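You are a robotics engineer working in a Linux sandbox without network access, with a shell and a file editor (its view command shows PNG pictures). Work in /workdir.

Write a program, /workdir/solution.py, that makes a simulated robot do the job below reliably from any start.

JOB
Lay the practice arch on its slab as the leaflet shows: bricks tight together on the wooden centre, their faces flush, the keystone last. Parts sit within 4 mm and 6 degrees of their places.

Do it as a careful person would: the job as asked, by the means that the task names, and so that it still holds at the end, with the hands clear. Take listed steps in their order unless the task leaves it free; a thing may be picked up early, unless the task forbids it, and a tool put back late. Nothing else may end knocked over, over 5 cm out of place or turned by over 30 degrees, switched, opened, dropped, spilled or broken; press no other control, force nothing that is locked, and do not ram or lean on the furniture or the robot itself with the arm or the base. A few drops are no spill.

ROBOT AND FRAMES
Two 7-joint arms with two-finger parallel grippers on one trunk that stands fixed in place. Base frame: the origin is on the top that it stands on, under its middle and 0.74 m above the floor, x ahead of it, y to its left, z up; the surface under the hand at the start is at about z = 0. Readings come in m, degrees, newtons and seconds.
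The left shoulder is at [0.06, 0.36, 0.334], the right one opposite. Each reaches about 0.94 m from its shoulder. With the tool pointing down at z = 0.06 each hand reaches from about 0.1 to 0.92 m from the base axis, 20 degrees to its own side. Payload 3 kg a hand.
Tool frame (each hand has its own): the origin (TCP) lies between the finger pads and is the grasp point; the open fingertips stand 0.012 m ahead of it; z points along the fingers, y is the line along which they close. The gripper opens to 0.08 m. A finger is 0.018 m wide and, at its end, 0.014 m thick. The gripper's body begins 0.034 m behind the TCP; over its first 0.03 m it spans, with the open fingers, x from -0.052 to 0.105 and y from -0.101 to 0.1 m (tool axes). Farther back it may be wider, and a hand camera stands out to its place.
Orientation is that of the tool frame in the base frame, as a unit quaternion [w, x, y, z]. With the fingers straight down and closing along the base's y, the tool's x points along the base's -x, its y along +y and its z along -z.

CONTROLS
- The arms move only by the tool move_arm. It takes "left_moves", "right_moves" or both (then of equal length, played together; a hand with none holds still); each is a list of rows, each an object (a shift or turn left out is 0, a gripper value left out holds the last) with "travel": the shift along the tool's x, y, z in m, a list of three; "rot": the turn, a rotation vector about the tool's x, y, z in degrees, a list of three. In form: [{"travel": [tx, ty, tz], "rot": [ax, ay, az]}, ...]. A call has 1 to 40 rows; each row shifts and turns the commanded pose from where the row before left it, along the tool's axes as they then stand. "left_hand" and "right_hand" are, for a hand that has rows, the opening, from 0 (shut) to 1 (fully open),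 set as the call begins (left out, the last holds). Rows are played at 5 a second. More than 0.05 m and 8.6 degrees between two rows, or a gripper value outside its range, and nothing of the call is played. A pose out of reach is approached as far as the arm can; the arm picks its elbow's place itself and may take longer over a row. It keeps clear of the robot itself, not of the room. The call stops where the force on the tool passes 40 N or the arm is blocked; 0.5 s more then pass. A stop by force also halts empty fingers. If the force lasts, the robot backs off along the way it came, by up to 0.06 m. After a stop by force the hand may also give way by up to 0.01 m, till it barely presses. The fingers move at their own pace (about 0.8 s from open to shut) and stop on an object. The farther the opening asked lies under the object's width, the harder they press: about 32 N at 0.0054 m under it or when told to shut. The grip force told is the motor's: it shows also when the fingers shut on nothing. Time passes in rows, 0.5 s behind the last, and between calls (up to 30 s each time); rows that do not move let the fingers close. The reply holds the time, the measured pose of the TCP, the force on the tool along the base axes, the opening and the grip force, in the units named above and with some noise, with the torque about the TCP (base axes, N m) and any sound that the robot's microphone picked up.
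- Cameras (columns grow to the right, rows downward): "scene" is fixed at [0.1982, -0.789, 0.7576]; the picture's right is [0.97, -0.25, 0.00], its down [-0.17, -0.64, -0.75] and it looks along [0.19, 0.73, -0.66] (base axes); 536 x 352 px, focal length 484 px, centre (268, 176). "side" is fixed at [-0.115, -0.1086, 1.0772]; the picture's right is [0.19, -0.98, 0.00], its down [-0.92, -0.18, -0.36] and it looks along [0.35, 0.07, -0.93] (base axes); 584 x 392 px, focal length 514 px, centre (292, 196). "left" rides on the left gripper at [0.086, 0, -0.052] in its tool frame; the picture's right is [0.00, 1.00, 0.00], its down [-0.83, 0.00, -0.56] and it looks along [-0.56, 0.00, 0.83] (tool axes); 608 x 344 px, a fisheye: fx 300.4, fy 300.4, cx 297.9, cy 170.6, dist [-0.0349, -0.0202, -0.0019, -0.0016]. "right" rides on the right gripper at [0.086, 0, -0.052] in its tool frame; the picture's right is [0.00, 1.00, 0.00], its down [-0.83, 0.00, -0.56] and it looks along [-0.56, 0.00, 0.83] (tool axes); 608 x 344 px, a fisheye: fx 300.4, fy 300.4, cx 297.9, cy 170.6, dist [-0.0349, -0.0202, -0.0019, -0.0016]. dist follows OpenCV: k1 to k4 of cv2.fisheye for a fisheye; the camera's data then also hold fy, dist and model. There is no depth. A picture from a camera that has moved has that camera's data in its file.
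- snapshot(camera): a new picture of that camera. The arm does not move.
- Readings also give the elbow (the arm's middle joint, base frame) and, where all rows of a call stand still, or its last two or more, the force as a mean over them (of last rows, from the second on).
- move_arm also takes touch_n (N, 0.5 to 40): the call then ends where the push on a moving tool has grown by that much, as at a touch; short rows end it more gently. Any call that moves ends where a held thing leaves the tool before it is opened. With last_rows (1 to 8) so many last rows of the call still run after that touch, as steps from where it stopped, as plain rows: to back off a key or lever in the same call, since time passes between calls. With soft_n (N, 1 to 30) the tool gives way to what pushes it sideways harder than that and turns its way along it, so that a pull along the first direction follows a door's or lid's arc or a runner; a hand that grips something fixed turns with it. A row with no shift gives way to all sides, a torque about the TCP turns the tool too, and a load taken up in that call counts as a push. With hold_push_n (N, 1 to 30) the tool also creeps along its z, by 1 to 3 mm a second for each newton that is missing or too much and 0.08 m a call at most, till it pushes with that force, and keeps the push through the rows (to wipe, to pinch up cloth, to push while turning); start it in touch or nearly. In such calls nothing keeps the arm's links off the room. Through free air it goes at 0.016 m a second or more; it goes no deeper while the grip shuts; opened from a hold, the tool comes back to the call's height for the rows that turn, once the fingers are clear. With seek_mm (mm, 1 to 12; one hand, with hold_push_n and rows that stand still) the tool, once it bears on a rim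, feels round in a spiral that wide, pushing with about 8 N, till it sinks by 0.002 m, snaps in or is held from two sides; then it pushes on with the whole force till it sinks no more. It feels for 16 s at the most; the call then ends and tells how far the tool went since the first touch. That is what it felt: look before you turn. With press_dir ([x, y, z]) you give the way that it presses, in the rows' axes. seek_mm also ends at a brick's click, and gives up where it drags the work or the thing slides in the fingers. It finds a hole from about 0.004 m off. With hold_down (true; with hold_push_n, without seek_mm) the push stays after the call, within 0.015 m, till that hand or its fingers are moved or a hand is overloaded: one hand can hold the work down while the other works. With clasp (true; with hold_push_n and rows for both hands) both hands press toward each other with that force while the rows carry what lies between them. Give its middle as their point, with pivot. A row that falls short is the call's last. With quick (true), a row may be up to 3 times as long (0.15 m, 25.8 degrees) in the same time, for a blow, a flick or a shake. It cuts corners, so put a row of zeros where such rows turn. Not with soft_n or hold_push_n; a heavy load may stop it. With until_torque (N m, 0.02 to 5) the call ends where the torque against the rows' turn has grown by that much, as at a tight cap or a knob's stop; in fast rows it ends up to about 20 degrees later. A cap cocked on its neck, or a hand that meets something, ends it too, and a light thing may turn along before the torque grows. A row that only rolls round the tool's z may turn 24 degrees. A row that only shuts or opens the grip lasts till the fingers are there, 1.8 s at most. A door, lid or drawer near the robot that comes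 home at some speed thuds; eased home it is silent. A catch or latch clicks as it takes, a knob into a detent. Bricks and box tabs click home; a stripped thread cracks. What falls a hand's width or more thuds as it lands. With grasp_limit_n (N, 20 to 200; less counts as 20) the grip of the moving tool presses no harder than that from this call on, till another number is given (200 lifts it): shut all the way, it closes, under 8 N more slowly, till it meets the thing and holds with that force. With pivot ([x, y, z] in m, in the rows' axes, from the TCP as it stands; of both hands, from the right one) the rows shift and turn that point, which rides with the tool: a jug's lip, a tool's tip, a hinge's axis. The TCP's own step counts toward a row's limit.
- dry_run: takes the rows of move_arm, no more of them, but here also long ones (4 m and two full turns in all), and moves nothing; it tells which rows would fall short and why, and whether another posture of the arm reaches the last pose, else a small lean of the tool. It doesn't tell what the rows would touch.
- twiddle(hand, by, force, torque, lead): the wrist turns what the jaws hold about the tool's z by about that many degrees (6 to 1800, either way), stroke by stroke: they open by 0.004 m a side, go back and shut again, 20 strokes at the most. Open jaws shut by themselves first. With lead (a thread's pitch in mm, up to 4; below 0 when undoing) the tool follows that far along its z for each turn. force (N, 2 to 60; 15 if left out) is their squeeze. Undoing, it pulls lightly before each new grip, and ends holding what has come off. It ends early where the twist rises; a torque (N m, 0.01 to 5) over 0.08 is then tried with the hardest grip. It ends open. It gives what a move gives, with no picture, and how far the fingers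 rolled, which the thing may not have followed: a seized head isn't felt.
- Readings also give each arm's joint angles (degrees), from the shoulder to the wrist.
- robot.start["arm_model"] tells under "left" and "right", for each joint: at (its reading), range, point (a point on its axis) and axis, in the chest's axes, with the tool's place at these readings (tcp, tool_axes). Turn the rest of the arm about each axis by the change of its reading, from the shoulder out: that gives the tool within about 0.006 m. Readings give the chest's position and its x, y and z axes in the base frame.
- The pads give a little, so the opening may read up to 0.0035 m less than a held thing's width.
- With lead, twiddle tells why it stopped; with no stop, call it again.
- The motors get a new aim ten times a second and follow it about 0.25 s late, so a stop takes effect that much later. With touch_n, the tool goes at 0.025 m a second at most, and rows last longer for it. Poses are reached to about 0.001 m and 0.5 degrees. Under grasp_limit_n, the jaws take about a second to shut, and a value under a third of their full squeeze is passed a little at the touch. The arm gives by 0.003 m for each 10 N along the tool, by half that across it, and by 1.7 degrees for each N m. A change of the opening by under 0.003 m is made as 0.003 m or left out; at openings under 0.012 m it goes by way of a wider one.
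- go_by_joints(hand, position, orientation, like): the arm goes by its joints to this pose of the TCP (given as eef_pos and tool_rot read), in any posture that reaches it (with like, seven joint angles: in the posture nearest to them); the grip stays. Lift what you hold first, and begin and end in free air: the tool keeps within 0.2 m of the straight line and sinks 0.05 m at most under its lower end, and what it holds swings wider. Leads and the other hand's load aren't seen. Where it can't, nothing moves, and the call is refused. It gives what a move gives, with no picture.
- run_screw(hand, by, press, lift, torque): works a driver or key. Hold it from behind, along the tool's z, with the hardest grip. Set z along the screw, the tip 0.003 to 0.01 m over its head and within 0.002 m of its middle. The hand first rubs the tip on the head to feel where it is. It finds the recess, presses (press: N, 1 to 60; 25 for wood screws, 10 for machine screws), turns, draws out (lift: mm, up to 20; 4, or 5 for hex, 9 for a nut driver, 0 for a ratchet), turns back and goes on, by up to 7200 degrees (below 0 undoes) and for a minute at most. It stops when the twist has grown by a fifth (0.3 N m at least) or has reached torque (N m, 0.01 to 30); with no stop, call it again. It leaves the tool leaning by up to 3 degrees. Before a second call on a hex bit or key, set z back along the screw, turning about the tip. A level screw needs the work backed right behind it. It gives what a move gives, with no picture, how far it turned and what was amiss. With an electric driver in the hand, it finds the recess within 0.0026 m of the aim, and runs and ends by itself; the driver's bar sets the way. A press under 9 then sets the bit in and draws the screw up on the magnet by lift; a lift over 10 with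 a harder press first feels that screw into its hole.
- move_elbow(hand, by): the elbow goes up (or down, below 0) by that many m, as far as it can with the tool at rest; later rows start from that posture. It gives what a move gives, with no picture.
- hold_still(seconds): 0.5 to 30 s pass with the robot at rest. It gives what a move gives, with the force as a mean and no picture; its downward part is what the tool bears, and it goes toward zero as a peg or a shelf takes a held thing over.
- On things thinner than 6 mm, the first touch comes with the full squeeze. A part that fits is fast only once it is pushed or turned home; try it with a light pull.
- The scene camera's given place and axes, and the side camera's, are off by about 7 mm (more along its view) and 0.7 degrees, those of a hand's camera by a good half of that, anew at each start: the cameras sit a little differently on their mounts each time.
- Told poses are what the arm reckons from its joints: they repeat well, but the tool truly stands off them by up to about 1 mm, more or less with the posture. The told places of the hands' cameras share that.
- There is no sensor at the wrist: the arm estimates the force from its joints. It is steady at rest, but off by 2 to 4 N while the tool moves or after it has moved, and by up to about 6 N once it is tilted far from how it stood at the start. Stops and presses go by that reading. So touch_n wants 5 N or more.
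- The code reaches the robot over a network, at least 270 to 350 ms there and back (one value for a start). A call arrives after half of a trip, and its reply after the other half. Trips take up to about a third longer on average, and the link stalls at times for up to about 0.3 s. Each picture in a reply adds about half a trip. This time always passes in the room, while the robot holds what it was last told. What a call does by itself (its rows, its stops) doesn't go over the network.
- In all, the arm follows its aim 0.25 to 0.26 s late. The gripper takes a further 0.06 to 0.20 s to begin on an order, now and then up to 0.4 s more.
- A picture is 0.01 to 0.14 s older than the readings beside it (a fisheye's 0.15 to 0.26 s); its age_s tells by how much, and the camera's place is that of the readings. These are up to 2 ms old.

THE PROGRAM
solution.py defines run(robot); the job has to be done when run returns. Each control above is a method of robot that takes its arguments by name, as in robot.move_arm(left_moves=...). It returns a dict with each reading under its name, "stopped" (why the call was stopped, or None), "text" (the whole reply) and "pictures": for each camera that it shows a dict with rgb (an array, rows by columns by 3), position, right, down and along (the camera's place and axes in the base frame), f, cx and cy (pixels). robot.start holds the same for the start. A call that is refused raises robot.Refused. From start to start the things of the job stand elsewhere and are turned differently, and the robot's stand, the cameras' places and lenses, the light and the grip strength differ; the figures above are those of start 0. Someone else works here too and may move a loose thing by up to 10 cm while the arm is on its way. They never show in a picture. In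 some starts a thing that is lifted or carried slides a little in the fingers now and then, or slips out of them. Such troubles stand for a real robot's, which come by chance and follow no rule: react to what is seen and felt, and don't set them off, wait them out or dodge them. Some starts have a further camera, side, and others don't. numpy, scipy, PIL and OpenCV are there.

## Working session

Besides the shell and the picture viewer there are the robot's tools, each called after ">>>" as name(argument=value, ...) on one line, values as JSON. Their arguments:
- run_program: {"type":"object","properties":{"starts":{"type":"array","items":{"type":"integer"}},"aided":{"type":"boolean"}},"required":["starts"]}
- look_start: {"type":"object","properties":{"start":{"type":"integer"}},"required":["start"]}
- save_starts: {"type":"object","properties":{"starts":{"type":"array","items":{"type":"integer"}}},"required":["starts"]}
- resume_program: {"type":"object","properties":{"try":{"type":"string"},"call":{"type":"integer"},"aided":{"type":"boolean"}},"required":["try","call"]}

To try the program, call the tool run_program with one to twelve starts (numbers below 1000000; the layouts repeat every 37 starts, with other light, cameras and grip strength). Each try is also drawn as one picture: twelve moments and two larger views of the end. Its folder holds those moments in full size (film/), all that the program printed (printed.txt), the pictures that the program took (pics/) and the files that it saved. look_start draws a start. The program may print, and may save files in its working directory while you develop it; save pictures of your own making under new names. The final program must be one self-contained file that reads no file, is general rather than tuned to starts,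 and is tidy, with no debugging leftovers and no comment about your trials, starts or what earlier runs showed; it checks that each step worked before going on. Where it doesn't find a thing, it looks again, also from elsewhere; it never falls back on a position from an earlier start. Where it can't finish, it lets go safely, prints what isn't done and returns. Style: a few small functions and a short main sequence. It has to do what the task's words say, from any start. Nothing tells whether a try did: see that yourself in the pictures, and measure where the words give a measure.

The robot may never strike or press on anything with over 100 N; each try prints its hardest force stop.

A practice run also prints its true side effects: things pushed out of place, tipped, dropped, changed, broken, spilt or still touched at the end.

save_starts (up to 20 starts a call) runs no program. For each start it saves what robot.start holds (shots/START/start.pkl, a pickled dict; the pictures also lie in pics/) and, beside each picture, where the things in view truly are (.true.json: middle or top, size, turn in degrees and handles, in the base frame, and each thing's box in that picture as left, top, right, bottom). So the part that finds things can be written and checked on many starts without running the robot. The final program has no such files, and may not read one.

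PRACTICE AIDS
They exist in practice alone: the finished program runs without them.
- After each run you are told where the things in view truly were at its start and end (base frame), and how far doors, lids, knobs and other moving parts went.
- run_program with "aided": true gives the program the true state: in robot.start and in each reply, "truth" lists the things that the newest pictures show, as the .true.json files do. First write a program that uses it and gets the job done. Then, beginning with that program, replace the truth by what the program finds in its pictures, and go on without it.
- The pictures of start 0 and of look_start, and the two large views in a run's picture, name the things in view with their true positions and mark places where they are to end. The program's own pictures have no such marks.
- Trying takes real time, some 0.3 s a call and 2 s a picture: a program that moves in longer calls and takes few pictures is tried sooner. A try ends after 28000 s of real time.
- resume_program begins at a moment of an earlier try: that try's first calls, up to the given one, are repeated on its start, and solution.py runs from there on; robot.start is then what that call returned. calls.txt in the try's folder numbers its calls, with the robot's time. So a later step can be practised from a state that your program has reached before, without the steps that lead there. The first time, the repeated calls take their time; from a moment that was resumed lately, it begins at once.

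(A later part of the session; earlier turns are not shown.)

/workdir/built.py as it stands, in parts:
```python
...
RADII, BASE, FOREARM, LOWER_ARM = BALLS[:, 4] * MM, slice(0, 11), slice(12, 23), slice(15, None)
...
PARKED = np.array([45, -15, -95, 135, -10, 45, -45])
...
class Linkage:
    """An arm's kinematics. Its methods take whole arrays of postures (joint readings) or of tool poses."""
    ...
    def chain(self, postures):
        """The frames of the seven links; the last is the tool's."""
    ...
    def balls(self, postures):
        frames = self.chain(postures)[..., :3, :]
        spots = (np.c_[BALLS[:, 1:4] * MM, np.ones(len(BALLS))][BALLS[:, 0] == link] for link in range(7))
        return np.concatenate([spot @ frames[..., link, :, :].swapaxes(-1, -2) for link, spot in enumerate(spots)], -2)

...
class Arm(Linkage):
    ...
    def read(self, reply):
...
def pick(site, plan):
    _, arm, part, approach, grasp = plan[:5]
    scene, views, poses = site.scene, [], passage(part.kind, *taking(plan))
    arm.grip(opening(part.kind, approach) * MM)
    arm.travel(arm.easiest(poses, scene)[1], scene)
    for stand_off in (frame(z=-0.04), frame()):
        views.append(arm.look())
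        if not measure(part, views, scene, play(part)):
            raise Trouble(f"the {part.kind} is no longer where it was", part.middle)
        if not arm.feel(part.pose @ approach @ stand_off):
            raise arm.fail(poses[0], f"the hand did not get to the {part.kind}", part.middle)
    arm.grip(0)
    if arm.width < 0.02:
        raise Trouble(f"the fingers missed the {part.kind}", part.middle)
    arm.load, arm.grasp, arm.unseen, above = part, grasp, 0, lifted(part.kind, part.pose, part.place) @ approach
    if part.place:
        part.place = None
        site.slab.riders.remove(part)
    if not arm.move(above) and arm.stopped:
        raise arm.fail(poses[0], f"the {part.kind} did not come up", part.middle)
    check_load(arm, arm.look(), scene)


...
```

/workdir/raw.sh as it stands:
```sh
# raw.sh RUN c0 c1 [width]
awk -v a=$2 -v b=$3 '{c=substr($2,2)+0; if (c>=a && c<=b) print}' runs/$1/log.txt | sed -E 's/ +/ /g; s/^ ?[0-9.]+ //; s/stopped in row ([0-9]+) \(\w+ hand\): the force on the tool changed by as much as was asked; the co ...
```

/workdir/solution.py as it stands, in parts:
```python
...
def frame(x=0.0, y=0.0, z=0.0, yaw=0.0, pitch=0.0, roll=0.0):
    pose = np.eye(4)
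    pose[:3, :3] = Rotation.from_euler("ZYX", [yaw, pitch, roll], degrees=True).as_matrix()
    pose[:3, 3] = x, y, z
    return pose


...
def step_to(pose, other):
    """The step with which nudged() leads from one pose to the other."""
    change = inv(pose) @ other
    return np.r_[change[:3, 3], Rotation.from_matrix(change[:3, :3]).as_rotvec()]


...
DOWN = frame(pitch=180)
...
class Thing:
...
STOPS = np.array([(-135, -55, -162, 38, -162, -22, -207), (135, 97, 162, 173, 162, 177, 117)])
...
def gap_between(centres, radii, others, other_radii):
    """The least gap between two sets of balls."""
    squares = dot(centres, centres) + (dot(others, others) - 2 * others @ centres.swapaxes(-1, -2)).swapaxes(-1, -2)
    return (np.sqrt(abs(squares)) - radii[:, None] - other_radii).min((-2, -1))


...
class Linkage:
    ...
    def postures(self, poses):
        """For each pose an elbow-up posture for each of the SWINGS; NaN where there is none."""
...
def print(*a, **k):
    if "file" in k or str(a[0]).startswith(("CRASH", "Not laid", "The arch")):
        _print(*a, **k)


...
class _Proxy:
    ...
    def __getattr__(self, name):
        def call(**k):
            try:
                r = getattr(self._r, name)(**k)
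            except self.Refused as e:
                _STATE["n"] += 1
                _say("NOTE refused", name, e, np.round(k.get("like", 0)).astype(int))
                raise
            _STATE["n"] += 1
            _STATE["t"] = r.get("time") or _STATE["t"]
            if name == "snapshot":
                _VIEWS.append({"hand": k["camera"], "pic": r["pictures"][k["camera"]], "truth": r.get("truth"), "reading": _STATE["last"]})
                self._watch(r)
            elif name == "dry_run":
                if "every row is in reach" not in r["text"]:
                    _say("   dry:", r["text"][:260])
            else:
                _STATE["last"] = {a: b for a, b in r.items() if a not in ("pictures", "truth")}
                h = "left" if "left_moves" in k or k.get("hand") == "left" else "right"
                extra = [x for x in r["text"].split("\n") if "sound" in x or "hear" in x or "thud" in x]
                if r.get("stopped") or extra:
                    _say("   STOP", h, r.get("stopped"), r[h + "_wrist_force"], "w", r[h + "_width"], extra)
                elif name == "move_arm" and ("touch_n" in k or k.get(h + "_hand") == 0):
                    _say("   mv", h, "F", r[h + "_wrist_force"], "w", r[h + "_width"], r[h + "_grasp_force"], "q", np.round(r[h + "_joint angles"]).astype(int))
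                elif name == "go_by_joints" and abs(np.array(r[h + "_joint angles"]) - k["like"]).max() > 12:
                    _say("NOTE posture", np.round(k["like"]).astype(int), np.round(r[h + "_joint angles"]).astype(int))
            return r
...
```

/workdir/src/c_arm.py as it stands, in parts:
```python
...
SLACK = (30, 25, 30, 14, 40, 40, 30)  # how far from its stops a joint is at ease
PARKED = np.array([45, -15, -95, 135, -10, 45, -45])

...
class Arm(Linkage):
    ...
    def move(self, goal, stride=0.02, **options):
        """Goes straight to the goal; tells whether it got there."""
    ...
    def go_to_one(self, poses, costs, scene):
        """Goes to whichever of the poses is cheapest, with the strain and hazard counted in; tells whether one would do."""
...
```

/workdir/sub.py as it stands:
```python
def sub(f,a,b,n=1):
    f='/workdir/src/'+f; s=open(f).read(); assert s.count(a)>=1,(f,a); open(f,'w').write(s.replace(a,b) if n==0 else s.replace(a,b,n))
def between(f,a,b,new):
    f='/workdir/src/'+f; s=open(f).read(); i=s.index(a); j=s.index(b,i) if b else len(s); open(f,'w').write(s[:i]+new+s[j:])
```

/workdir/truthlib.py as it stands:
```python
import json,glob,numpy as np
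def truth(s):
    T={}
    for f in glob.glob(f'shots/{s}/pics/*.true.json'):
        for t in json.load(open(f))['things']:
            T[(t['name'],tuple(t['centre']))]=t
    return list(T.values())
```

View /workdir/v/a.png

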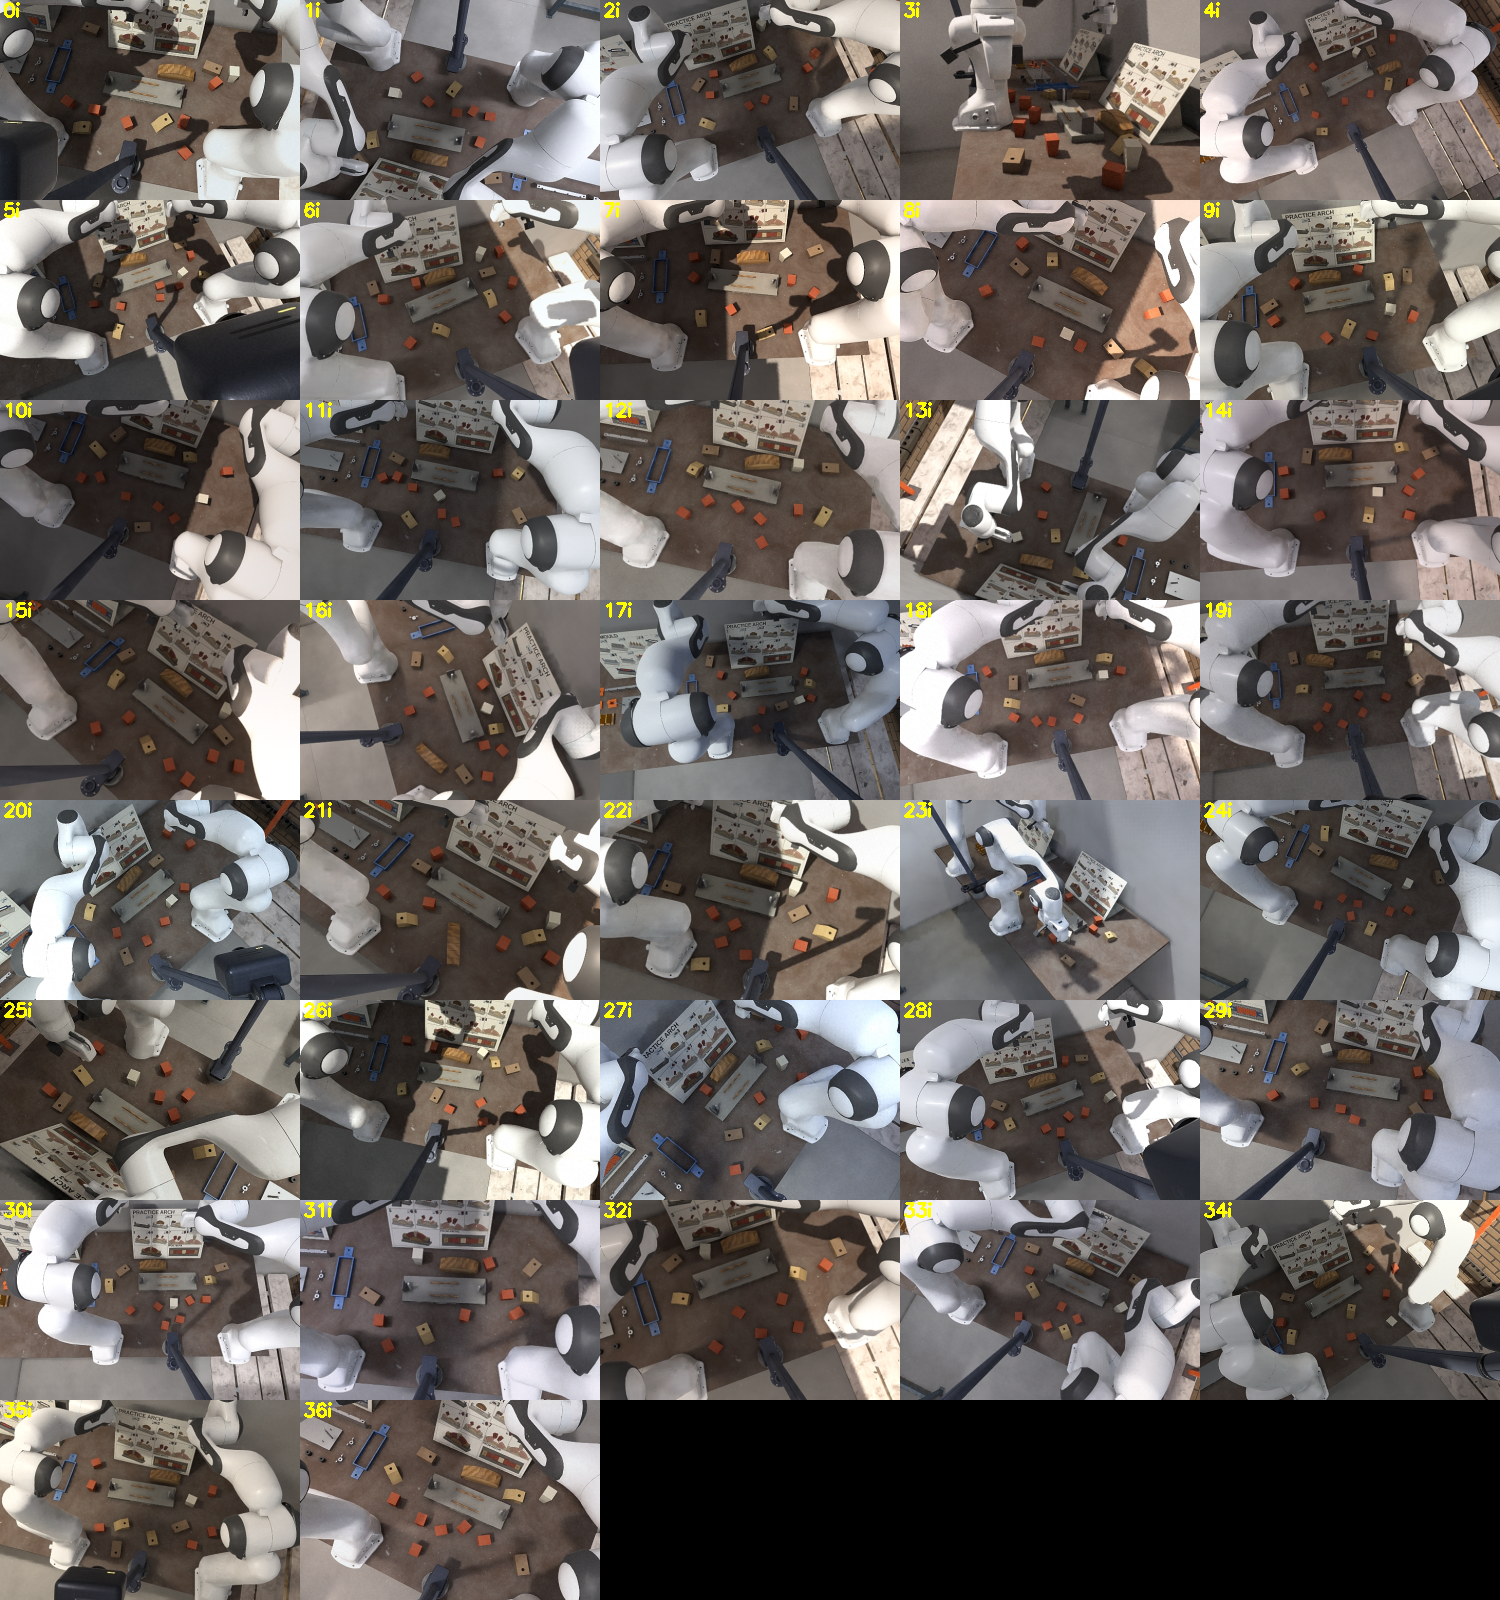

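```bash
cd /workdir && export OMP_NUM_THREADS=1 && cat > t18.py <<'E'
from dev import *
import sys
def gaps(side,q,other=None):
    L=Linkage(side); b=L.balls(np.array(q,float)); lower=b[LOWER_ARM],RADII[LOWER_ARM]
    n=Linkage(-side).balls(PARKED if other is None else np.array(other,float))
    def m(a,ra,c,rc,o1,o2):
        d=norm(a[:,None]-c,axis=-1)-ra[:,None]-rc; i,j=np.unravel_index(d.argmin(),d.shape); return '%4.0f(%d,%d)'%(d.min()*1000,i+o1,j+o2)
    tr=(norm(b[:,:2],axis=-1)-RADII)
    return 'own %s other %s trunk %4.0f(%d)'%(m(*lower,b[BASE],RADII[BASE],15,0),m(b[11:],RADII[11:],n,RADII,11,0),tr.min()*1000,tr.argmin()), L.chain(np.array(q,float))[6,:3,3].round(2)
for d in sorted(glob.glob('runs/%s_*/log.txt'%sys.argv[1])):
    lines=open(d).read().split('\n'); print(d)
    for i,l in enumerate(lines):
        if 'NOTE refused' in l:
            q=[int(x) for x in re.findall(r'-?\d+',l[l.index('['):])]; side=1 if 'left' in lines[i+1] else -1
            print('  REF',l.split()[1],side,q,*gaps(side,q))
        if 'did not get to' in l:
            p=lines[i-1]
            if ' q [' in p:
                q=[int(x) for x in re.findall(r'-?\d+',p[p.index(' q ['):])]; side=1 if 'left' in p else -1
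                print('  SHORT',l.split()[1],side,q,*gaps(side,q))
            else: print('  short?',re.sub(' +',' ',p)[:30],p[-60:])
E
python t18.py 017 | uniq -f2
```

```text
runs/017_start1/log.txt
  REF c112 1 [96, 51, -35, 70, -12, 106, -58] own  211(15,10) other   75(20,5) trunk    3(13) [ 0.34 -0.18  0.23]
  REF c590 -1 [19, -20, 45, 163, 26, 34, 39] own   90(15,10) other  274(19,5) trunk   80(18) [ 0.24 -0.06  0.17]
runs/017_start13/log.txt
  short?  116.2 c50 v11 STOP right stop ne, as far along as the tool got [0.6, 1.9, 0.3] w 0.0539 []
  REF c250 1 [-36, 18, 70, 140, 0, 60, -145] own  136(15,10) other  411(27,1) trunk  261(5) [0.35 0.1  0.15]
  REF c316 -1 [89, 46, -132, 157, 30, 119, -7] own   22(31,5) other  406(11,5) trunk  134(11) [ 0.22 -0.4   0.29]
  SHORT c462 -1 [77, 33, -2, 113, 9, 19, -16] own  178(15,10) other   42(27,2) trunk   71(12) [0.23 0.28 0.1 ]
  SHORT c516 -1 [67, 33, 7, 113, -4, 19, -187] own  178(15,10) other   46(28,2) trunk   92(12) [0.24 0.28 0.11]
  SHORT c543 -1 [77, 42, -2, 107, 11, 16, -32] own  185(15,10) other   41(27,0) trunk   50(12) [0.24 0.29 0.05]
runs/017_start17/log.txt
  REF c680 -1 [-95, 44, 75, 159, 2, 52, 50] own   99(15,10) other  592(29,5) trunk  285(0) [ 0.33 -0.27  0.12]
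  REF c682 -1 [-54, 28, 56, 142, 4, 76, 27] own  133(15,10) other  564(27,0) trunk  281(7) [ 0.33 -0.26  0.12]
  REF c683 -1 [-81, 50, 72, 152, 2, 47, 57] own  113(15,10) other  574(30,0) trunk  285(0) [ 0.38 -0.22  0.12]
  REF c684 -1 [-63, 24, 64, 151, 5, 73, 26] own  115(15,10) other  541(27,0) trunk  285(0) [ 0.28 -0.26  0.12]
runs/017_start2/log.txt
  SHORT c118 1 [36, 57, 40, 97, 1, 59, 47] own  195(15,10) other   29(28,0) trunk  201(13) [ 0.17 -0.23  0.03]
  SHORT c143 -1 [95, 34, -61, 164, 69, 76, -16] own   33(28,0) other  358(12,5) trunk   78(12) [ 0.18 -0.23  0.04]
  SHORT c167 1 [47, 49, 30, 98, 0, 58, 64] own  194(15,10) other   32(28,0) trunk  147(13) [ 0.17 -0.23  0.04]
  SHORT c196 1 [36, 50, 40, 104, -4, 50, -130] own  189(15,10) other   34(27,1) trunk  193(13) [ 0.18 -0.23  0.05]
  SHORT c225 1 [46, 50, 32, 98, -2, 58, -115] own  194(15,10) other   22(27,0) trunk  151(13) [ 0.16 -0.23  0.04]
  short?  File "solution.py", line 1125   File "solution.py", line 1125, in pick
  short?  raise arm.fail(poses[0], f"th 0], f"the hand did not get to the {part.kind}", part.middle)
  short?  raise RuntimeError("dev abort     raise RuntimeError("dev abort: " + str(a[0]))
runs/017_start20/log.txt
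  REF c230 -1 [81, 83, -131, 161, 8, 109, -84] own    4(30,5) other  301(13,5) trunk   90(13) [ 0.12 -0.48  0.35]
  REF c502 1 [73, 60, 5, 53, 0, 75, -133] own  211(15,10) other   44(20,5) trunk   44(13) [ 0.24 -0.38  0.13]
  REF c517 1 [69, 47, 8, 83, 18, 42, 105] own  206(15,10) other   33(29,4) trunk   66(13) [ 0.22 -0.38  0.12]
runs/017_start23/log.txt
  short?  184.6 c89 v18 STOP right stop ne, as far along as the tool got [0.0, 0.7, 1.9] w 0.0538 []
  REF c209 1 [88, 44, -15, 89, 32, 39, 96] own  202(15,10) other   29(29,3) trunk   24(13) [ 0.23 -0.36  0.13]
  SHORT c214 1 [91, 53, -24, 82, 59, 47, 102] own  206(15,10) other   47(27,1) trunk    4(13) [ 0.24 -0.37  0.09]
  REF c240 1 [69, 46, 9, 82, 0, 44, -63] own  206(15,10) other   40(26,3) trunk   65(13) [ 0.23 -0.38  0.14]
  SHORT c270 1 [70, 51, 9, 90, 44, 18, 86] own  201(15,10) other   34(27,0) trunk   57(13) [ 0.23 -0.38  0.06]
  SHORT c304 1 [70, 49, 7, 90, 24, 24, -75] own  201(15,10) other   40(28,1) trunk   61(13) [ 0.24 -0.37  0.08]
  SHORT c335 1 [70, 50, 5, 85, 32, 36, -66] own  204(15,10) other   37(28,1) trunk   62(13) [ 0.23 -0.37  0.08]
  SHORT c364 1 [60, 62, 20, 63, 0, 60, -44] own  212(15,10) other   47(28,1) trunk   96(13) [ 0.25 -0.38  0.08]
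  SHORT c397 1 [76, 66, -6, 60, 45, 60, -70] own  212(15,10) other   25(28,1) trunk   42(13) [ 0.21 -0.4   0.04]
  short?  File "solution.py", line 1125   File "solution.py", line 1125, in pick
  short?  raise arm.fail(poses[0], f"th 0], f"the hand did not get to the {part.kind}", part.middle)
  short?  raise RuntimeError("dev abort     raise RuntimeError("dev abort: " + str(a[0]))
```

```bash
cd /workdir && sh raw.sh 017_start17 655 700 170; echo; sh raw.sh 017_start1 580 596 170;  echo; sh raw.sh 017_start13 240 252 170
```

```text
c656 v125 route right 3 strain 3 hazard 0 [-32 -32 84 142 -9 74 -78]
c660 v126 truth arch brick [0.34, -0.283, 0.016] -43.0 84
c660 v126 route right 3 strain 0 hazard 0 [9 -26 48 152 -8 79 -2]
c663 v127 route right 3 strain 0 hazard 0 [-22 -14 13 146 16 85 -25]
c666 v128 refit keystone (0.1 0.1 1.0 | -0.0 0.0 0.7) rating 0.58 n1 [0.86 0.45] [82. 169.] z 0.9
c666 v128 found [('brick', array([0.34 , -0.283, 0.016]), array([-1. , -0. , 0.1]))] missing before ['brick']
c666 v128 PLAN right brick [0.32 -0.264 0.013] -> [0.324 -0.258 0. ] None cost 4.3 grasp [-8. -0. 37.] lean/pitch [0. 60.] x AXISy rest 1 skew 0
c667 v128 route right 3 strain 0 hazard 0 [-75 -14 81 157 41 51 -168]
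c670 v129 refit brick (-0.6 -0.4 -1.7 | 0.6 0.0 -0.1) rating 0.80 n1 [0.83 0.83] [38. 61.] z 13.1
c671 v129 mv right F [3.5, -0.4, -1.2] w 0.0533 0.1 q [-62 14 62 162 6 28 -142]
c673 v130 refit brick (-0.3 0.0 0.1 | 0.2 -0.0 -0.0) rating 0.76 n1 [0.76 0.79] [60. 104.] z 13.4
c674 v130 mv right F [4.5, -0.2, -2.0] w 0.0533 0.1 q [-49 22 48 163 -3 19 -136]
c675 v130 mv right F [4.2, -0.3, -1.3] w 0.0458 37.6 q [-49 22 48 163 -3 19 -136]
c678 v131 truth arch brick [0.34, -0.283, 0.068] -46.0 84
c678 v131 refit brick (0.0 -0.9 -0.3 | 0.9 -0.4 -0.1) rating 0.72 n1 [0.81 0.76] [15. 26.] z 65.1
c678 v131 route right 4 strain 1 hazard 1 [-88 46 66 158 0 48 48]
c680 v131 NOTE refused go_by_joints it found no way there; nothing moved [-95 44 75 159 2 52 50]
c680 v131 TROUBLE the right arm finds no way
c680 v131 PLAN right brick [0.332 -0.26 0.081] -> [0.324 -0.258 0. ] None cost 3.0 grasp [-8. 1. 37.] lean/pitch [-0. 60.] x AXISy rest 4 skew 0
c680 v131 route right 4 strain 1 hazard 2 [-50 34 51 141 0 72 29]
c682 v131 NOTE refused go_by_joints it found no way there; nothing moved [-54 28 56 142 4 76 27]
c682 v131 TROUBLE the right arm finds no way
c682 v131 PLAN right brick [0.333 -0.26 0.108] -> [0.374 -0.208 0. ] None cost 3.1 grasp [-8. 1. 37.] lean/pitch [-0. 60.] x AXISy rest 4 skew 0
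c682 v131 route right 4 strain 1 hazard 2 [-76 53 65 150 0 44 56]
c683 v131 NOTE refused go_by_joints it found no way there; nothing moved [-81 50 72 152 2 47 57]
c683 v131 TROUBLE the right arm finds no way
c683 v131 PLAN right brick [0.333 -0.26 0.108] -> [0.274 -0.258 0. ] None cost 3.1 grasp [-8. 1. 37.] lean/pitch [-0. 60.] x AXISy rest 4 skew 0
c683 v131 route right 4 strain 1 hazard 1 [-57 31 57 150 0 68 28]
c684 v131 NOTE refused go_by_joints it found no way there; nothing moved [-63 24 64 151 5 73 26]
c684 v131 TROUBLE the right arm finds no way
c684 v131 PLAN right brick [0.333 -0.26 0.108] -> [0.274 -0.258 0. ] None cost 3.5 grasp [-8. 1. 37.] lean/pitch [-0. 60.] x AXISy rest 4 skew 0
c684 v131 route right 6 strain 1 hazard 1 [52 17 -55 160 60 76 0]
c687 v131 NOTE posture [37 -1 -44 153 35 68 10] [-21 0 14 153 36 68 9]
c691 v132 truth arch brick [0.274, -0.259, 0.08] 120.0 2
c691 v132 refit brick (-0.3 -0.1 0.3 | -0.2 0.8 -0.0) rating 0.73 n1 [0.81 0.79] [15. 26.] z 51.8
c692 v132 mv right F [4.7, 1.1, -2.9] w 0.0458 37.9 q [44 32 -43 155 69 80 -9]
c696 v133 truth arch brick [0.274, -0.258, 0.028] 120.0 0
c696 v133 refit brick (1.5 -1.1 -0.5 | 0.0 -0.0 -0.3) rating 0.83 n1 [0.83 0.87] [38. 61.] z -0.5
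c696 v133 PLAN left brick [0.274 -0.256 -0.001] -> [0.317 -0.003 0.091] ('brick', 1) cost 0.2 grasp [0. 0. 40.] lean/pitch [0. 0.] x AXISy rest 0 skew 0
c697 v133 route right 3 strain 0 hazard 0 [45 -15 -95 135 -10 45 -45]
c699 v133 route left 5 strain 0 hazard 1 [71 31 0 104 0 45 -169]

c580 v120 refit brick (-1.7 -0.3 -0.1 | 0.0 0.0 0.4) rating 0.73 n1 [0.85 0.69] [38. 61.] z -0.3
c581 v120 mv right F [-0.1, -0.9, 0.8] w 0.0538 0.1 q [-4 48 73 146 -73 48 68]
c583 v121 refit brick (-0.3 0.1 -0.2 | 0.0 0.1 -0.0) rating 0.80 n1 [0.87 0.78] [75. 122.] z -0.6
c584 v121 mv right F [-0.7, -1.2, -1.0] w 0.0538 0.2 q [2 50 64 143 -80 45 71]
c585 v121 mv right F [-0.9, -1.3, -1.1] w 0.0458 39.1 q [2 50 64 143 -80 45 71]
c588 v122 refit brick (-0.6 -1.3 -0.1 | 0.3 -0.1 -0.5) rating 0.73 n1 [0.78 0.75] [30. 48.] z 51.0
c588 v122 route right 3 strain 2 hazard 1 [19 -20 45 163 26 34 39]
c590 v122 NOTE refused go_by_joints it found no way there; nothing moved [19 -20 45 163 26 34 39]
c590 v122 TROUBLE the right arm finds no way
c590 v122 PLAN right brick [0.137 0.051 0.135] -> [0.361 -0.023 0.092] ('brick', -1) cost 0.2 grasp [1. 1. 40.] lean/pitch [-0. -0.] x AXISy rest 4 skew 0
c590 v122 route right 3 strain 1 hazard 1 [24 -27 39 161 25 43 39]
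c594 v123 truth arch brick [0.24, -0.054, 0.199] -178.0 1
c594 v123 refit brick (1.5 0.1 -0.6 | 0.2 -0.8 -0.5) rating 0.65 n1 [0.89 0.55] [30. 49.] z 170.5
c594 v123 refit slab (-0.4 1.1 0.1 | 0.0 0.0 -0.1) rating 0.74 n1 [0.49 0.79] [25. 237.] z 0.8
c594 v123 route right 4 strain 0 hazard 7 [38 4 14 135 -11 51 -33]

c241 v52 truth arch brick [0.262, -0.273, 0.077] 40.0 1
c241 v52 refit brick (-0.6 -0.5 -0.1 | -0.1 0.8 0.3) rating 0.79 n1 [0.79 0.85] [30. 53.] z 49.2
c241 v52 route left 3 strain 0 hazard 0 [107 -8 -49 152 -11 33 -174]
c245 v53 truth arch brick [0.274, 0.004, 0.16] -61.0 8
c245 v53 refit brick (-0.2 0.1 0.1 | -0.0 -1.0 -0.4) rating 0.78 n1 [0.8 0.83] [30. 53.] z 132.2
c245 v53 refit slab (1.2 0.7 -1.1 | 0.0 -0.0 -0.2) rating 0.73 n1 [0.56 0.77] [29. 177.] z 0.2
c245 v53 route left 4 strain 0 hazard 6 [-36 18 70 140 0 60 -145]
c250 v53 NOTE refused go_by_joints it found no way there; nothing moved [-36 18 70 140 0 60 -145]
c250 v53 TROUBLE the left arm finds no way
c250 v53 PLAN left brick [0.311 0.106 0.155] -> [0.345 -0.035 0. ] None cost 0.3 grasp [1. 0. 40.] lean/pitch [0. 8.] x AXISy rest 4 skew 0
c250 v53 route left 4 strain 0 hazard 1 [82 18 -25 139 0 25 -82]
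c252 v53 NOTE posture [33 0 16 138 3 50 -107] [19 0 29 138 3 51 -107]
```

```bash
cd /workdir && sh lg.sh 017_start17 0 100 140
```

```text
c2 v-1 PLAN none
c43 v9 PLAN right centre [.422 .075 0] -> [.317 .023 .027] centre 0 4.2 [0 0 50] [0 8] x AXISy rest 0 skew 8
c71 v16 PLAN left pier [.54 .381 0] -> [.317 -.097 .027] pier 1 7.5 [4 0 31] [0 8] x AXISy rest 0 skew 0
c108 v23 PLAN left pier [.179 -.048 0] -> [.316 .144 .027] pier -1 7.6 [4 0 31] [0 16] x AXISy rest 0 skew 0
c139 v30 PLAN left skewback [.305 -.264 0] -> [.318 -.099 .061] skewback 1 3.9 [10 0 33] [0 0] x AXISy rest 0 skew 0
c172 v37 PLAN right skewback [.208 .326 0] -> [.124 .192 0] None 19.1 [33 -0 33] [0 -20] x AXISy rest 0 skew 25
c191 v40 refit skewback (-2.6 -1.5 -2.5 | -0.9 1.6 0.1) rating 0.73 n1 [0.8 0.71] [76. 72.] z 3.7
c196 v41 refit skewback (2.0 0.3 -7.2 | 1.9 -11.5 0.1) rating 0.38 n12 [0.48 0.43] [30. 20.] z 44.8
c201 v42 PLAN right skewback [.125 .195 .001] -> [.318 .144 .06] skewback -1 2.8 [10 0 33] [0 -0] x AXISy rest 0 skew 0
c233 v49 PLAN left brick [.386 -.226 0] -> [.319 -.049 .069] brick 3 1.2 [0 0 40] [0 8] x AXISy rest 0 skew 0
c273 v56 PLAN right brick [.163 .079 0] -> [.317 .095 .069] brick -3 1.3 [0 0 40] [0 -8] x AXISy rest 0 skew 0
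c302 v60 STOP right stopped (right hand): the held thing left the tool[0.7, 0.2, 0.5] w 0.0046 ['heard: thud']
c302 v60 TROUBLE the brick has slipped from the fingers
c318 v63 found [] missing before [brick]
c318 v63 PLAN right brick [.426 .315 -.001] -> [.317 .095 .068] brick -3 3.1 [0 0 40] [0 0] x AXISy rest 0 skew 0
c359 v70 PLAN right brick [.28 .253 -0] -> [.318 .072 .084] brick -2 2.5 [0 0 40] [0 -0] x AXISy rest 0 skew 0
c390 v77 PLAN left brick [.205 -.235 0] -> [.317 -.026 .083] brick 2 4.3 [0 0 49] [0 24] x AXISy rest 0 skew 0
c429 v84 PLAN right brick [.053 .126 0] -> [.318 .048 .091] brick -1 10.2 [0 0 40] [0 -0] x AXISy rest 0 skew 15
c451 v87 refit brick (-0.3 -0.8 -5.2 | 1.2 0.4 -0.2) rating 0.63 n2 [0.53 0.83] [30. 48.] z 46.1
c457 v87 STOP right stopped (right hand): the held thing left the tool[1.2, -0.5, -0.1] w 0.0 ['heard: thud']
c457 v87 TROUBLE the brick has slipped from the fingers
c464 v87 NOTE posture [ 94 3 -47 114 13 105 -22] [ 75 2 -28 115 12 104 -21]
c473 v90 refit keystone (-4.9 -3.6 -0.2 | -0.0 -0.0 3.9) rating 0.47 n1 [0.37 0.52] [ 40. 122.] z -0.2
c473 v90 found [(brick, ([ 0.2 , -0.084, 0.016]), ([-1. , 0. , 0.1]))] missing before [brick, brick]
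c473 v90 PLAN left brick [.191 -.109 .013] -> [.303 -.276 .013] None 9.9 [-8 16 28] [-10 80] x AXISz rest 1 skew 15
c485 v93 refit brick (0.6 0.5 1.9 | -13.5 0.8 0.7) rating 0.67 n1 [0.52 0.77] [30. 76.] z 59.8
c495 v95 PLAN left brick [.304 -.276 .012] -> [.324 .292 0] None 14.6 [8 -0 29] [0 -60] x AXISy rest 1 skew 8
c522 v100 PLAN right brick [.324 .292 -0] -> [.317 .049 .09] brick -1 .2 [0 0 40] [0 -0] x AXISy rest 0 skew 0
c524 v100 NOTE posture [-96 -3 83 128 27 112 21] [-83 -2 71 128 27 112 22]
c560 v107 PLAN none
c604 v117 refit keystone (0.1 1.3 0.1 | -0.0 0.0 7.0) rating 0.72 n1 [0.84 0.69] [134. 400.] z -0.1
c604 v117 found [(brick, ([ 0.444, -0.124, 0.016]), ([-1. , -0. , 0.1]))] missing before [brick]
c604 v117 PLAN left brick [.471 -.12 .013] -> [.303 -.24 .013] None 7.1 [-8 -0 13] [0 80] x AXISy rest 1 skew 0
c632 v122 PLAN right brick [.304 -.241 .012] -> [.324 -.258 0] None 4.6 [-8 -0 37] [0 60] x AXISy rest 1 skew 0
c654 v125 STOP right stopped (right hand): the held thing left the tool[3.6, 0.5, 0.0] w 0.0 []
c654 v125 TROUBLE the brick has slipped from the fingers
c666 v128 found [(brick, ([ 0.34 , -0.283, 0.016]), ([-1. , -0. , 0.1]))] missing before [brick]
c666 v128 PLAN right brick [.32 -.264 .013] -> [.324 -.258 0] None 4.3 [-8 -0 37] [0 60] x AXISy rest 1 skew 0
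c680 v131 NOTE refused go_by_joints it found no way there; nothing moved [-95 44 75 159 2 52 50]
c680 v131 TROUBLE the right arm finds no way
c680 v131 PLAN right brick [.332 -.26 .081] -> [.324 -.258 0] None 3.0 [-8 1 37] [-0 60] x AXISy rest 4 skew 0
c682 v131 NOTE refused go_by_joints it found no way there; nothing moved [-54 28 56 142 4 76 27]
c682 v131 TROUBLE the right arm finds no way
c682 v131 PLAN right brick [.333 -.26 .108] -> [.374 -.208 0] None 3.1 [-8 1 37] [-0 60] x AXISy rest 4 skew 0
c683 v131 NOTE refused go_by_joints it found no way there; nothing moved [-81 50 72 152 2 47 57]
c683 v131 TROUBLE the right arm finds no way
c683 v131 PLAN right brick [.333 -.26 .108] -> [.274 -.258 0] None 3.1 [-8 1 37] [-0 60] x AXISy rest 4 skew 0
c684 v131 NOTE refused go_by_joints it found no way there; nothing moved [-63 24 64 151 5 73 26]
c684 v131 TROUBLE the right arm finds no way
c684 v131 PLAN right brick [.333 -.26 .108] -> [.274 -.258 0] None 3.5 [-8 1 37] [-0 60] x AXISy rest 4 skew 0
c687 v131 NOTE posture [ 37 -1 -44 153 35 68 10] [-21 0 14 153 36 68 9]
c696 v133 PLAN left brick [.274 -.256 -.001] -> [.317 -.003 .091] brick 1 .2 [0 0 40] [0 0] x AXISy rest 0 skew 0
c741 v143 found [] missing before []
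c741 v143 PLAN left keystone [.193 -.165 0] -> [.318 .023 .093] keystone 0 .4 [0 0 54] [0 -8] x AXISy rest 0 skew 0
c779 v153 found [] missing before []
c784 v153 real 1946 cpu 122
```

```bash
cd /workdir && grep -h "dry:" runs/015_*/log.txt | sed -E 's/^.*dry: //; s/[0-9]+(\.[0-9]+)?/N/g' | sort | uniq -c | sort -rn | head -14 | cut -c1-330; grep -h "dry:" runs/015_start2/log.txt | head -3
```

```text
     38 right hand would fall short: row N, N, N, N (row N: joint N at its end (N is at the shoulder); short by N m and N degrees; another posture of the arm reaches the last pose)
     38 right hand would fall short: row N, N (row N: joint N at its end (N is at the shoulder); short by N m and N degrees; another posture of the arm reaches the last pose)
     26 right hand would fall short: row N, N, N (row N: joint N at its end (N is at the shoulder); short by N m and N degrees; another posture of the arm reaches the last pose)
     14 right hand would fall short: row N, N, N, N, N, N, N, N, N, N, N, N (row N: joint N, N at its end (N is at the shoulder); short by N m and N degrees; another posture of the arm reaches the last pose)
     12 right hand would fall short: row N, N, N, N, N (row N: joint N at its end (N is at the shoulder); short by N m and N degrees; another posture of the arm reaches the last pose)
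     11 right hand would fall short: row N, N, N, N, N, N, N, N, N, N, N (row N: the arm would meet the robot's body; short by N m and N degrees; another posture of the arm reaches the last pose)
     10 right hand would fall short: row N, N, N, N, N, N, N, N, N, N, N, N, N, N (row N: the arm would meet the other arm; short by N m and N degrees; another posture of the arm reaches the last pose)
     10 right hand would fall short: row N, N, N, N, N, N, N, N, N, N (row N: the arm would meet the robot's body; short by N m and N degrees; another posture of the arm reaches the last pose)
      7 right hand would fall short: row N, N, N, N, N, N, N, N, N, N, N, N, N (row N: joint N, N at its end (N is at the shoulder); short by N m and N degrees; another posture of the arm reaches the last pose)
      5 right hand would fall short: row N, N, N, N, N, N, N, N, N, N, N, N, N (row N: the arm would meet the other arm; short by N m and N degrees; another posture of the arm reaches the last pose)
      5 right hand would fall short: row N, N, N, N, N, N, N, N, N, N, N, N (row N: the arm would meet the robot's body; short by N m and N degrees; another posture of the arm reaches the last pose)
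      5 right hand would fall short: row N, N, N, N (row N: the arm would meet the robot's body; short by N m and N degrees; another posture of the arm reaches the last pose)
      5 right hand would fall short: row N (row N: the arm would meet the robot's body; short by N m and N degrees; another posture of the arm reaches the last pose)
      5 left hand would fall short: row N, N, N (row N: the arm would meet the robot's body; short by N m and N degrees; another posture of the arm reaches the last pose)
 237.4 c114 v23    dry: left hand would fall short: row 10, 11, 12 (row 10: the arm would meet the robot's body; short by 0.015 m and 0.0 degrees; another posture of the arm reaches the last pose)
 237.4 c115 v23    dry: right hand would fall short: row 8, 9, 10 (row 8: the arm would meet the robot's body; short by 0.024 m and 0.0 degrees; another posture of the arm reaches the last pose)
 237.4 c116 v23    dry: left hand would fall short: row 10, 11, 12, 13 (row 10: the arm would meet the robot's body; short by 0.051 m and 0.0 degrees; another posture of the arm reaches the last pose)
```

```bash
cd /workdir && export OMP_NUM_THREADS=1 && cat > t19.py <<'E'
from dev import *
L,R=Linkage(1),Linkage(-1)
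# typical postures of the right arm working on the left half
rng=np.random.default_rng(0); P=[]
while len(P)<3000:
    pose=frame(rng.uniform(.1,.58),rng.uniform(0.1,.4),rng.uniform(.03,.25),rng.uniform(0,360))@frame(pitch=rng.uniform(0,40))@frame(yaw=rng.uniform(0,360))@DOWN
    q=R.postures(pose[None])[0,0]
    if np.isfinite(q).all() and (q>STOPS[0]).all() and (q<STOPS[1]).all(): P.append(q)
B=R.balls(np.array(P))
for q in [PARKED,(45,-25,-60,120,-20,85,-45),(45,-30,-65,110,-20,90,-45),(45,-20,-65,90,-20,90,-45),(45,-25,-75,80,-20,80,-45),(45,-25,-60,80,-20,100,-45),(45,-25,-60,100,-20,100,-45),(45,-20,-70,150,-20,60,-45),(45,-25,-70,100,-25,115,-45)]:
    q=np.array(q,float); n=L.balls(q); T=L.chain(q)[6]
    g0=gap_between(B[:,11:],RADII[11:],n[:11],RADII[:11]); g1=gap_between(B[:,11:],RADII[11:],n[11:],RADII[11:])
    print(q,T[:3,3],T[:3,2],'maxy %.2f maxx %.2f minx %.2f maxz %.2f'%((n[:,1]+RADII).max(),(n[:,0]+RADII).max(),(n[:,0]-RADII).min(),(n[:,2]+RADII).max()),'base ok',(g0>.05).mean().round(3),'rest blocks',((g0>.05)&(g1<.06)).mean().round(3),np.percentile(g1[g0>.05],[0,1,5]))
E
python t19.py; cat runs/016_start3/solution.py | sed -n '/^def run/,$p' | head -70
```

```text
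[ 45. -15. -95. 135. -10.  45. -45.] [0.39 0.73 0.22] [ 0.1  -0.1  -0.99] maxy 0.85 maxx 0.43 minx -0.05 maxz 0.71 base ok 0.708 rest blocks 0.0 [0.14 0.17 0.2 ]
[ 45. -25. -60. 120. -20.  85. -45.] [0.48 0.55 0.39] [-0.18 -0.06 -0.98] maxy 0.68 maxx 0.57 minx -0.07 maxz 0.75 base ok 0.708 rest blocks 0.0 [0.06 0.09 0.13]
[ 45. -30. -65. 110. -20.  90. -45.] [0.46 0.62 0.45] [-0.06 -0.14 -0.99] maxy 0.76 maxx 0.54 minx -0.09 maxz 0.75 base ok 0.708 rest blocks 0.0 [0.14 0.17 0.21]
[ 45. -20. -65.  90. -20.  90. -45.] [0.5  0.67 0.58] [ 0.12  0.08 -0.99] maxy 0.77 maxx 0.55 minx -0.06 maxz 0.85 base ok 0.708 rest blocks 0.0 [0.15 0.18 0.22]
[ 45. -25. -75.  80. -20.  80. -45.] [0.45 0.81 0.65] [ 0.4   0.18 -0.9 ] maxy 0.90 maxx 0.46 minx -0.07 maxz 0.90 base ok 0.708 rest blocks 0.0 [0.17 0.2  0.23]
[ 45. -25. -60.  80. -20. 100. -45.] [0.46 0.66 0.66] [ 0.2   0.02 -0.98] maxy 0.76 maxx 0.51 minx -0.07 maxz 0.92 base ok 0.708 rest blocks 0.0 [0.17 0.2  0.23]
[ 45. -25. -60. 100. -20. 100. -45.] [0.47 0.61 0.52] [-0.11 -0.05 -0.99] maxy 0.73 maxx 0.55 minx -0.07 maxz 0.79 base ok 0.708 rest blocks 0.0 [0.15 0.18 0.21]
[ 45. -20. -70. 150. -20.  60. -45.] [0.38 0.5  0.17] [-0.32 -0.15 -0.94] maxy 0.65 maxx 0.50 minx -0.06 maxz 0.72 base ok 0.708 rest blocks 0.091 [-0.04 -0.01  0.02]
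[ 45. -25. -70. 100. -25. 115. -45.] [0.37 0.67 0.48] [-0.41 -0.15 -0.9 ] maxy 0.80 maxx 0.50 minx -0.07 maxz 0.77 base ok 0.708 rest blocks 0.0 [0.17 0.2  0.23]
def run(robot):
    rng = np.random.default_rng(int(robot.start["left_eef_pos"][0] * 1e4)); out = []
    SG = {"left": np.array([-1, 1, -1, 1, -1, 1, -1]), "right": np.ones(7)}
    SH = {"left": np.array([.06, .36, .334]), "right": np.array([.06, -.36, .334])}
    now = {h: np.array(robot.start[h + "_joint angles"]) * SG[h] for h in SG}; t = [0]
    def go(h, q, tag):
        T = chain(SH[h], q)[6]; q0 = now[h]
        try:
            r = robot.go_by_joints(hand=h, position=T[:3, 3].tolist(), orientation=np.roll(Rotation.from_matrix(T[:3, :3]).as_quat(), 1).tolist(), like=(q * SG[h]).tolist())
            now[h] = np.array(r[h + "_joint angles"]) * SG[h]
            out.append(dict(h=h, tag=tag, q0=q0, q=q, got=now[h], dt=r["time"] - t[0], stopped=r["stopped"], text=r["text"], err=norm(np.array(r[h + "_eef_pos"]) - T[:3, 3]), other=now["left" if h == "right" else "right"])); t[0] = r["time"]
            return True
        except robot.Refused as e:
            out.append(dict(h=h, tag=tag, q0=q0, q=q, got=None, text=str(e), other=now["left" if h == "right" else "right"]))
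    for h in SG:
        robot.move_arm(**{h + "_moves": [{"travel": [0, 0, -0.03]}] * 3})
        q = now[h]; go(h, np.array([q[0], -10, 0, 130, 0, 60, q[6]]), "retract")
    for h in SG: go(h, PARK * SG[h], "park")
    for h in SG:
        o = "left" if h == "right" else "right"; side = 1 if h == "left" else -1
        fixed = balls(SH[o], now[o]); n = 0
        while n < 60:
            cat = n % 3
            c = [SH[h], SH[o], np.zeros(3)][cat]; a = np.radians(rng.uniform(-80, 80) + [0, 45 * side, 0][cat]); r = rng.uniform(.08, .25)
            if cat == 1 and not -10 < np.degrees(a) * side < 100: continue
            T = frame(c[0] + r * np.cos(a), c[1] + r * np.sin(a), rng.uniform(.1, .2), yaw=rng.uniform(0, 360)) @ frame(pitch=rng.uniform(0, 40)) @ frame(yaw=rng.uniform(0, 360)) @ DOWN
            q = postures_at(SH[h], T)[rng.integers(9)] * SG[h]; q[6] = (q[6] + 225) % 360 - 225
            if not ((q > LOW + 3) & (q < HIGH - 3)).all() or abs(q[0]) > 130 or abs(q[1]) > 70: continue
            q = q * SG[h]; B = balls(SH[h], q)
            own = (norm(B[WRIST, None] - B[BASE], axis=-1) - RADII[WRIST, None] - RADII[BASE]).min()
            oth = (norm(B[11:, None] - fixed, axis=-1) - RADII[11:, None] - RADII).min()
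            tr = (norm(B[11:, :2], axis=-1) - RADII[11:] - TRUNK).min()
            g = [own, oth, tr]
            if not -.025 < g[cat] < .05 or np.argmin(g) != cat or (B[11:, 2] - RADII[11:]).min() < .07: continue
            n += 1
            w = T[:3, 3] - .15 * T[:3, 2] - SH[h]
            carry = np.array([np.clip(np.degrees(np.arctan2(w[1], w[0])) * -side, -70, 60) * -side, -10, 0, 130, 0, 60, q[6]])
            if not go(h, carry, "carry"):
                for s in (3, 2, 1): go(h, now[h] + (carry - now[h]) / s, "part")
            for s in (2, 1): go(h, now[h] + (q - now[h]) / s, "half" if s == 2 else "test")
            out[-1]["g"] = g
        for s in (3, 2, 1): go(h, now[h] + (PARK * SG[h] - now[h]) / s, "park")
    pickle.dump(out, open("out.pkl", "wb"))
```

```bash
cd /workdir && export OMP_NUM_THREADS=1 && python - <<'E'
from sub import *
sub('c_arm.py','PARKED = np.array([45, -15, -95, 135, -10, 45, -45])','PARKED = np.array([45, -25, -60, 120, -20, 85, -45])')
E
cat > exp3.txt <<'E'


import pickle, re
def note(*a): pass
def run(robot):
    rng = np.random.default_rng(int(robot.start["left_eef_pos"][0] * 1e4)); out = []
    arms = left, right = Arm(robot, "left"), Arm(robot, "right")
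    left.other, right.other = right, left
    scene = [Thing("wall", frame(0.57))]
    for arm in arms:
        arm.move(frame(z=0.38 - arm.pose[2, 3]) @ arm.pose, stride=0.04)
    for arm in arms:
        for cat in ("other", "own", "other", "own", "trunk"):
            c = {"own": arm.shoulder, "other": arm.other.shoulder, "trunk": np.zeros(3)}[cat]
            inward = -arm.side if cat == "own" else arm.side
            n = 0
            while n < 6:
                a = np.radians(rng.uniform(-10, 85) if cat != "trunk" else rng.uniform(-30, 60)) * inward
                d = np.array([np.cos(a), np.sin(a), 0])
                T0 = frame(*(c[:2] + 0.3 * d[:2]), 0.2, yaw=rng.uniform(0, 360)) @ DOWN
                try:
                    if not arm.go_to_one([T0], [15], scene): continue
                except Trouble as e:
                    print(e); continue
                n += 1
                for k in range(7):
                    spin = frame(yaw=rng.uniform(0, 360)); z = rng.choice([0.02, 0.04, 0.04, 0.07, 0.11])
                    turn = spin @ frame(pitch=rng.uniform(0, 35) * rng.integers(2)) @ inv(spin) @ frame(yaw=rng.uniform(-45, 45))
                    T = np.eye(4); T[:3, :3] = turn[:3, :3] @ arm.pose[:3, :3]; T[:3, 3] = *(c[:2] + 0.27 * d[:2]), z
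                    step = step_to(arm.pose, T)
                    rows = [{"travel": step[:3].tolist(), "rot": np.degrees(step[3:]).tolist()}] + [{"travel": (-0.005 * d @ T[:3, :3]).tolist()}] * 36
                    r = robot.dry_run(**{arm.name + "_moves": rows})
                    out.append(dict(side=arm.side, cat=cat, T=T, d=d, text=r["text"], q=arm.posture, other=arm.other.posture))
    pickle.dump(out, open("out.pkl", "wb"))
E
cat src/[a-c]_*.py exp3.txt > solution.py
```

```text
(no output)
```

>>> run_program(starts=[23,7], aided=true)

```text
start 23: the program ran to its end; ended at 428 s after 544 calls; force stops 0; side effects: none; picture: runs/018_start23/film.png
truly, at the start (base frame, m): arch slab middle [0.362, -0.525, 0.045], turned -90.0 degrees; arch centre middle [0.18, -0.524, 0.034], turned 47.0 degrees; pier brick middle [0.445, -0.287, 0.017], turned -163.0 degrees; skewback middle [0.228, -0.187, 0.019], turned -151.0 degrees; pier brick middle [0.139, -0.837, 0.017], turned 98.0 degrees; skewback middle [0.473, -0.857, 0.019], turned 164.0 degrees; arch brick middle [0.475, -0.447, 0.028], turned -98.0 degrees; arch brick middle [0.237, -0.4, 0.028], turned -81.0 degrees; arch brick middle [0.396, -0.202, 0.028], turned -7.0 degrees; arch brick middle [0.486, -0.723, 0.028], turned 69.0 degrees; arch brick middle [0.164, -0.66, 0.028], turned 178.0 degrees; arch brick middle [0.408, -0.76, 0.028], turned -173.0 degrees; keystone middle [0.242, -0.706, 0.036], turned -148.0 degrees; mould wall middle [0.467, 0.09, 0.025], turned 92.0 degrees; leaflet middle [0.641, 0.215, 0.133], turned -90.0 degrees; wing nut middle [0.372, 0.005, 0.012], turned -10.0 degrees
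truly, at the end (base frame, m): arch slab middle [0.362, -0.525, 0.045], turned -90.0 degrees; arch centre middle [0.18, -0.524, 0.034], turned 47.0 degrees; pier brick middle [0.445, -0.287, 0.017], turned -163.0 degrees; skewback middle [0.228, -0.187, 0.019], turned -151.0 degrees; pier brick middle [0.139, -0.837, 0.017], turned 98.0 degrees; skewback middle [0.473, -0.857, 0.019], turned 164.0 degrees; arch brick middle [0.475, -0.447, 0.028], turned -98.0 degrees; arch brick middle [0.237, -0.4, 0.028], turned -81.0 degrees; arch brick middle [0.396, -0.202, 0.028], turned -7.0 degrees; arch brick middle [0.486, -0.723, 0.028], turned 69.0 degrees; arch brick middle [0.164, -0.66, 0.028], turned 178.0 degrees; arch brick middle [0.408, -0.76, 0.028], turned -173.0 degrees; keystone middle [0.242, -0.706, 0.036], turned -148.0 degrees; wing nut middle [0.282, 0.005, 0.012], turned -10.0 degrees; filling collar middle [0.377, -0.09, 0.01], turned 0.0 degrees; wing nut middle [0.372, 0.005, 0.012], turned -10.0 degrees

start 7: the program ran to its end; ended at 508 s after 554 calls; force stops 0; side effects: none; picture: runs/018_start7/film.png
truly, at the start (base frame, m): arch slab middle [0.325, -0.011, 0.045], turned -98.0 degrees; arch centre middle [0.449, -0.063, 0.034], turned -87.0 degrees; pier brick middle [0.463, 0.128, 0.017], turned 174.0 degrees; skewback middle [0.147, 0.199, 0.019], turned 1.0 degrees; pier brick middle [0.476, -0.382, 0.017], turned -70.0 degrees; skewback middle [0.065, -0.108, 0.019], turned -73.0 degrees; arch brick middle [0.181, 0.051, 0.028], turned -61.0 degrees; arch brick middle [0.459, 0.233, 0.028], turned -172.0 degrees; arch brick middle [0.352, 0.233, 0.028], turned -127.0 degrees; arch brick middle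 [0.319, -0.246, 0.028], turned 80.0 degrees; arch brick middle [0.081, -0.21, 0.028], turned -89.0 degrees; arch brick middle [0.249, -0.349, 0.028], turned -130.0 degrees; keystone middle [0.451, -0.225, 0.036], turned 35.0 degrees; leaflet middle [0.641, -0.025, 0.133], turned -90.0 degrees; filling collar middle [0.377, 0.41, 0.01], turned 0.0 degrees
truly, at the end (base frame, m): arch slab middle [0.337, -0.012, 0.045], turned -94.0 degrees; arch centre middle [0.449, -0.063, 0.034], turned -87.0 degrees; pier brick middle [0.463, 0.128, 0.017], turned 174.0 degrees; skewback middle [0.147, 0.199, 0.019], turned 1.0 degrees; pier brick middle [0.476, -0.382, 0.017], turned -70.0 degrees; skewback middle [0.065, -0.108, 0.019], turned -73.0 degrees; arch brick middle [0.181, 0.051, 0.028], turned -61.0 degrees; arch brick middle [0.459, 0.233, 0.028], turned -172.0 degrees; arch brick middle [0.352, 0.233, 0.028], turned -127.0 degrees; arch brick middle [0.319, -0.246, 0.028], turned 80.0 degrees; arch brick middle [0.081, -0.21, 0.028], turned -89.0 degrees; arch brick middle [0.249, -0.349, 0.028], turned -130.0 degrees; keystone middle [0.451, -0.225, 0.036], turned 35.0 degrees; leaflet middle [0.641, -0.025, 0.133], turned -90.0 degrees; mould wall middle [0.467, 0.59, 0.025], turned 91.0 degrees; leaflet middle [0.641, 0.715, 0.133], turned -90.0 degrees
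```

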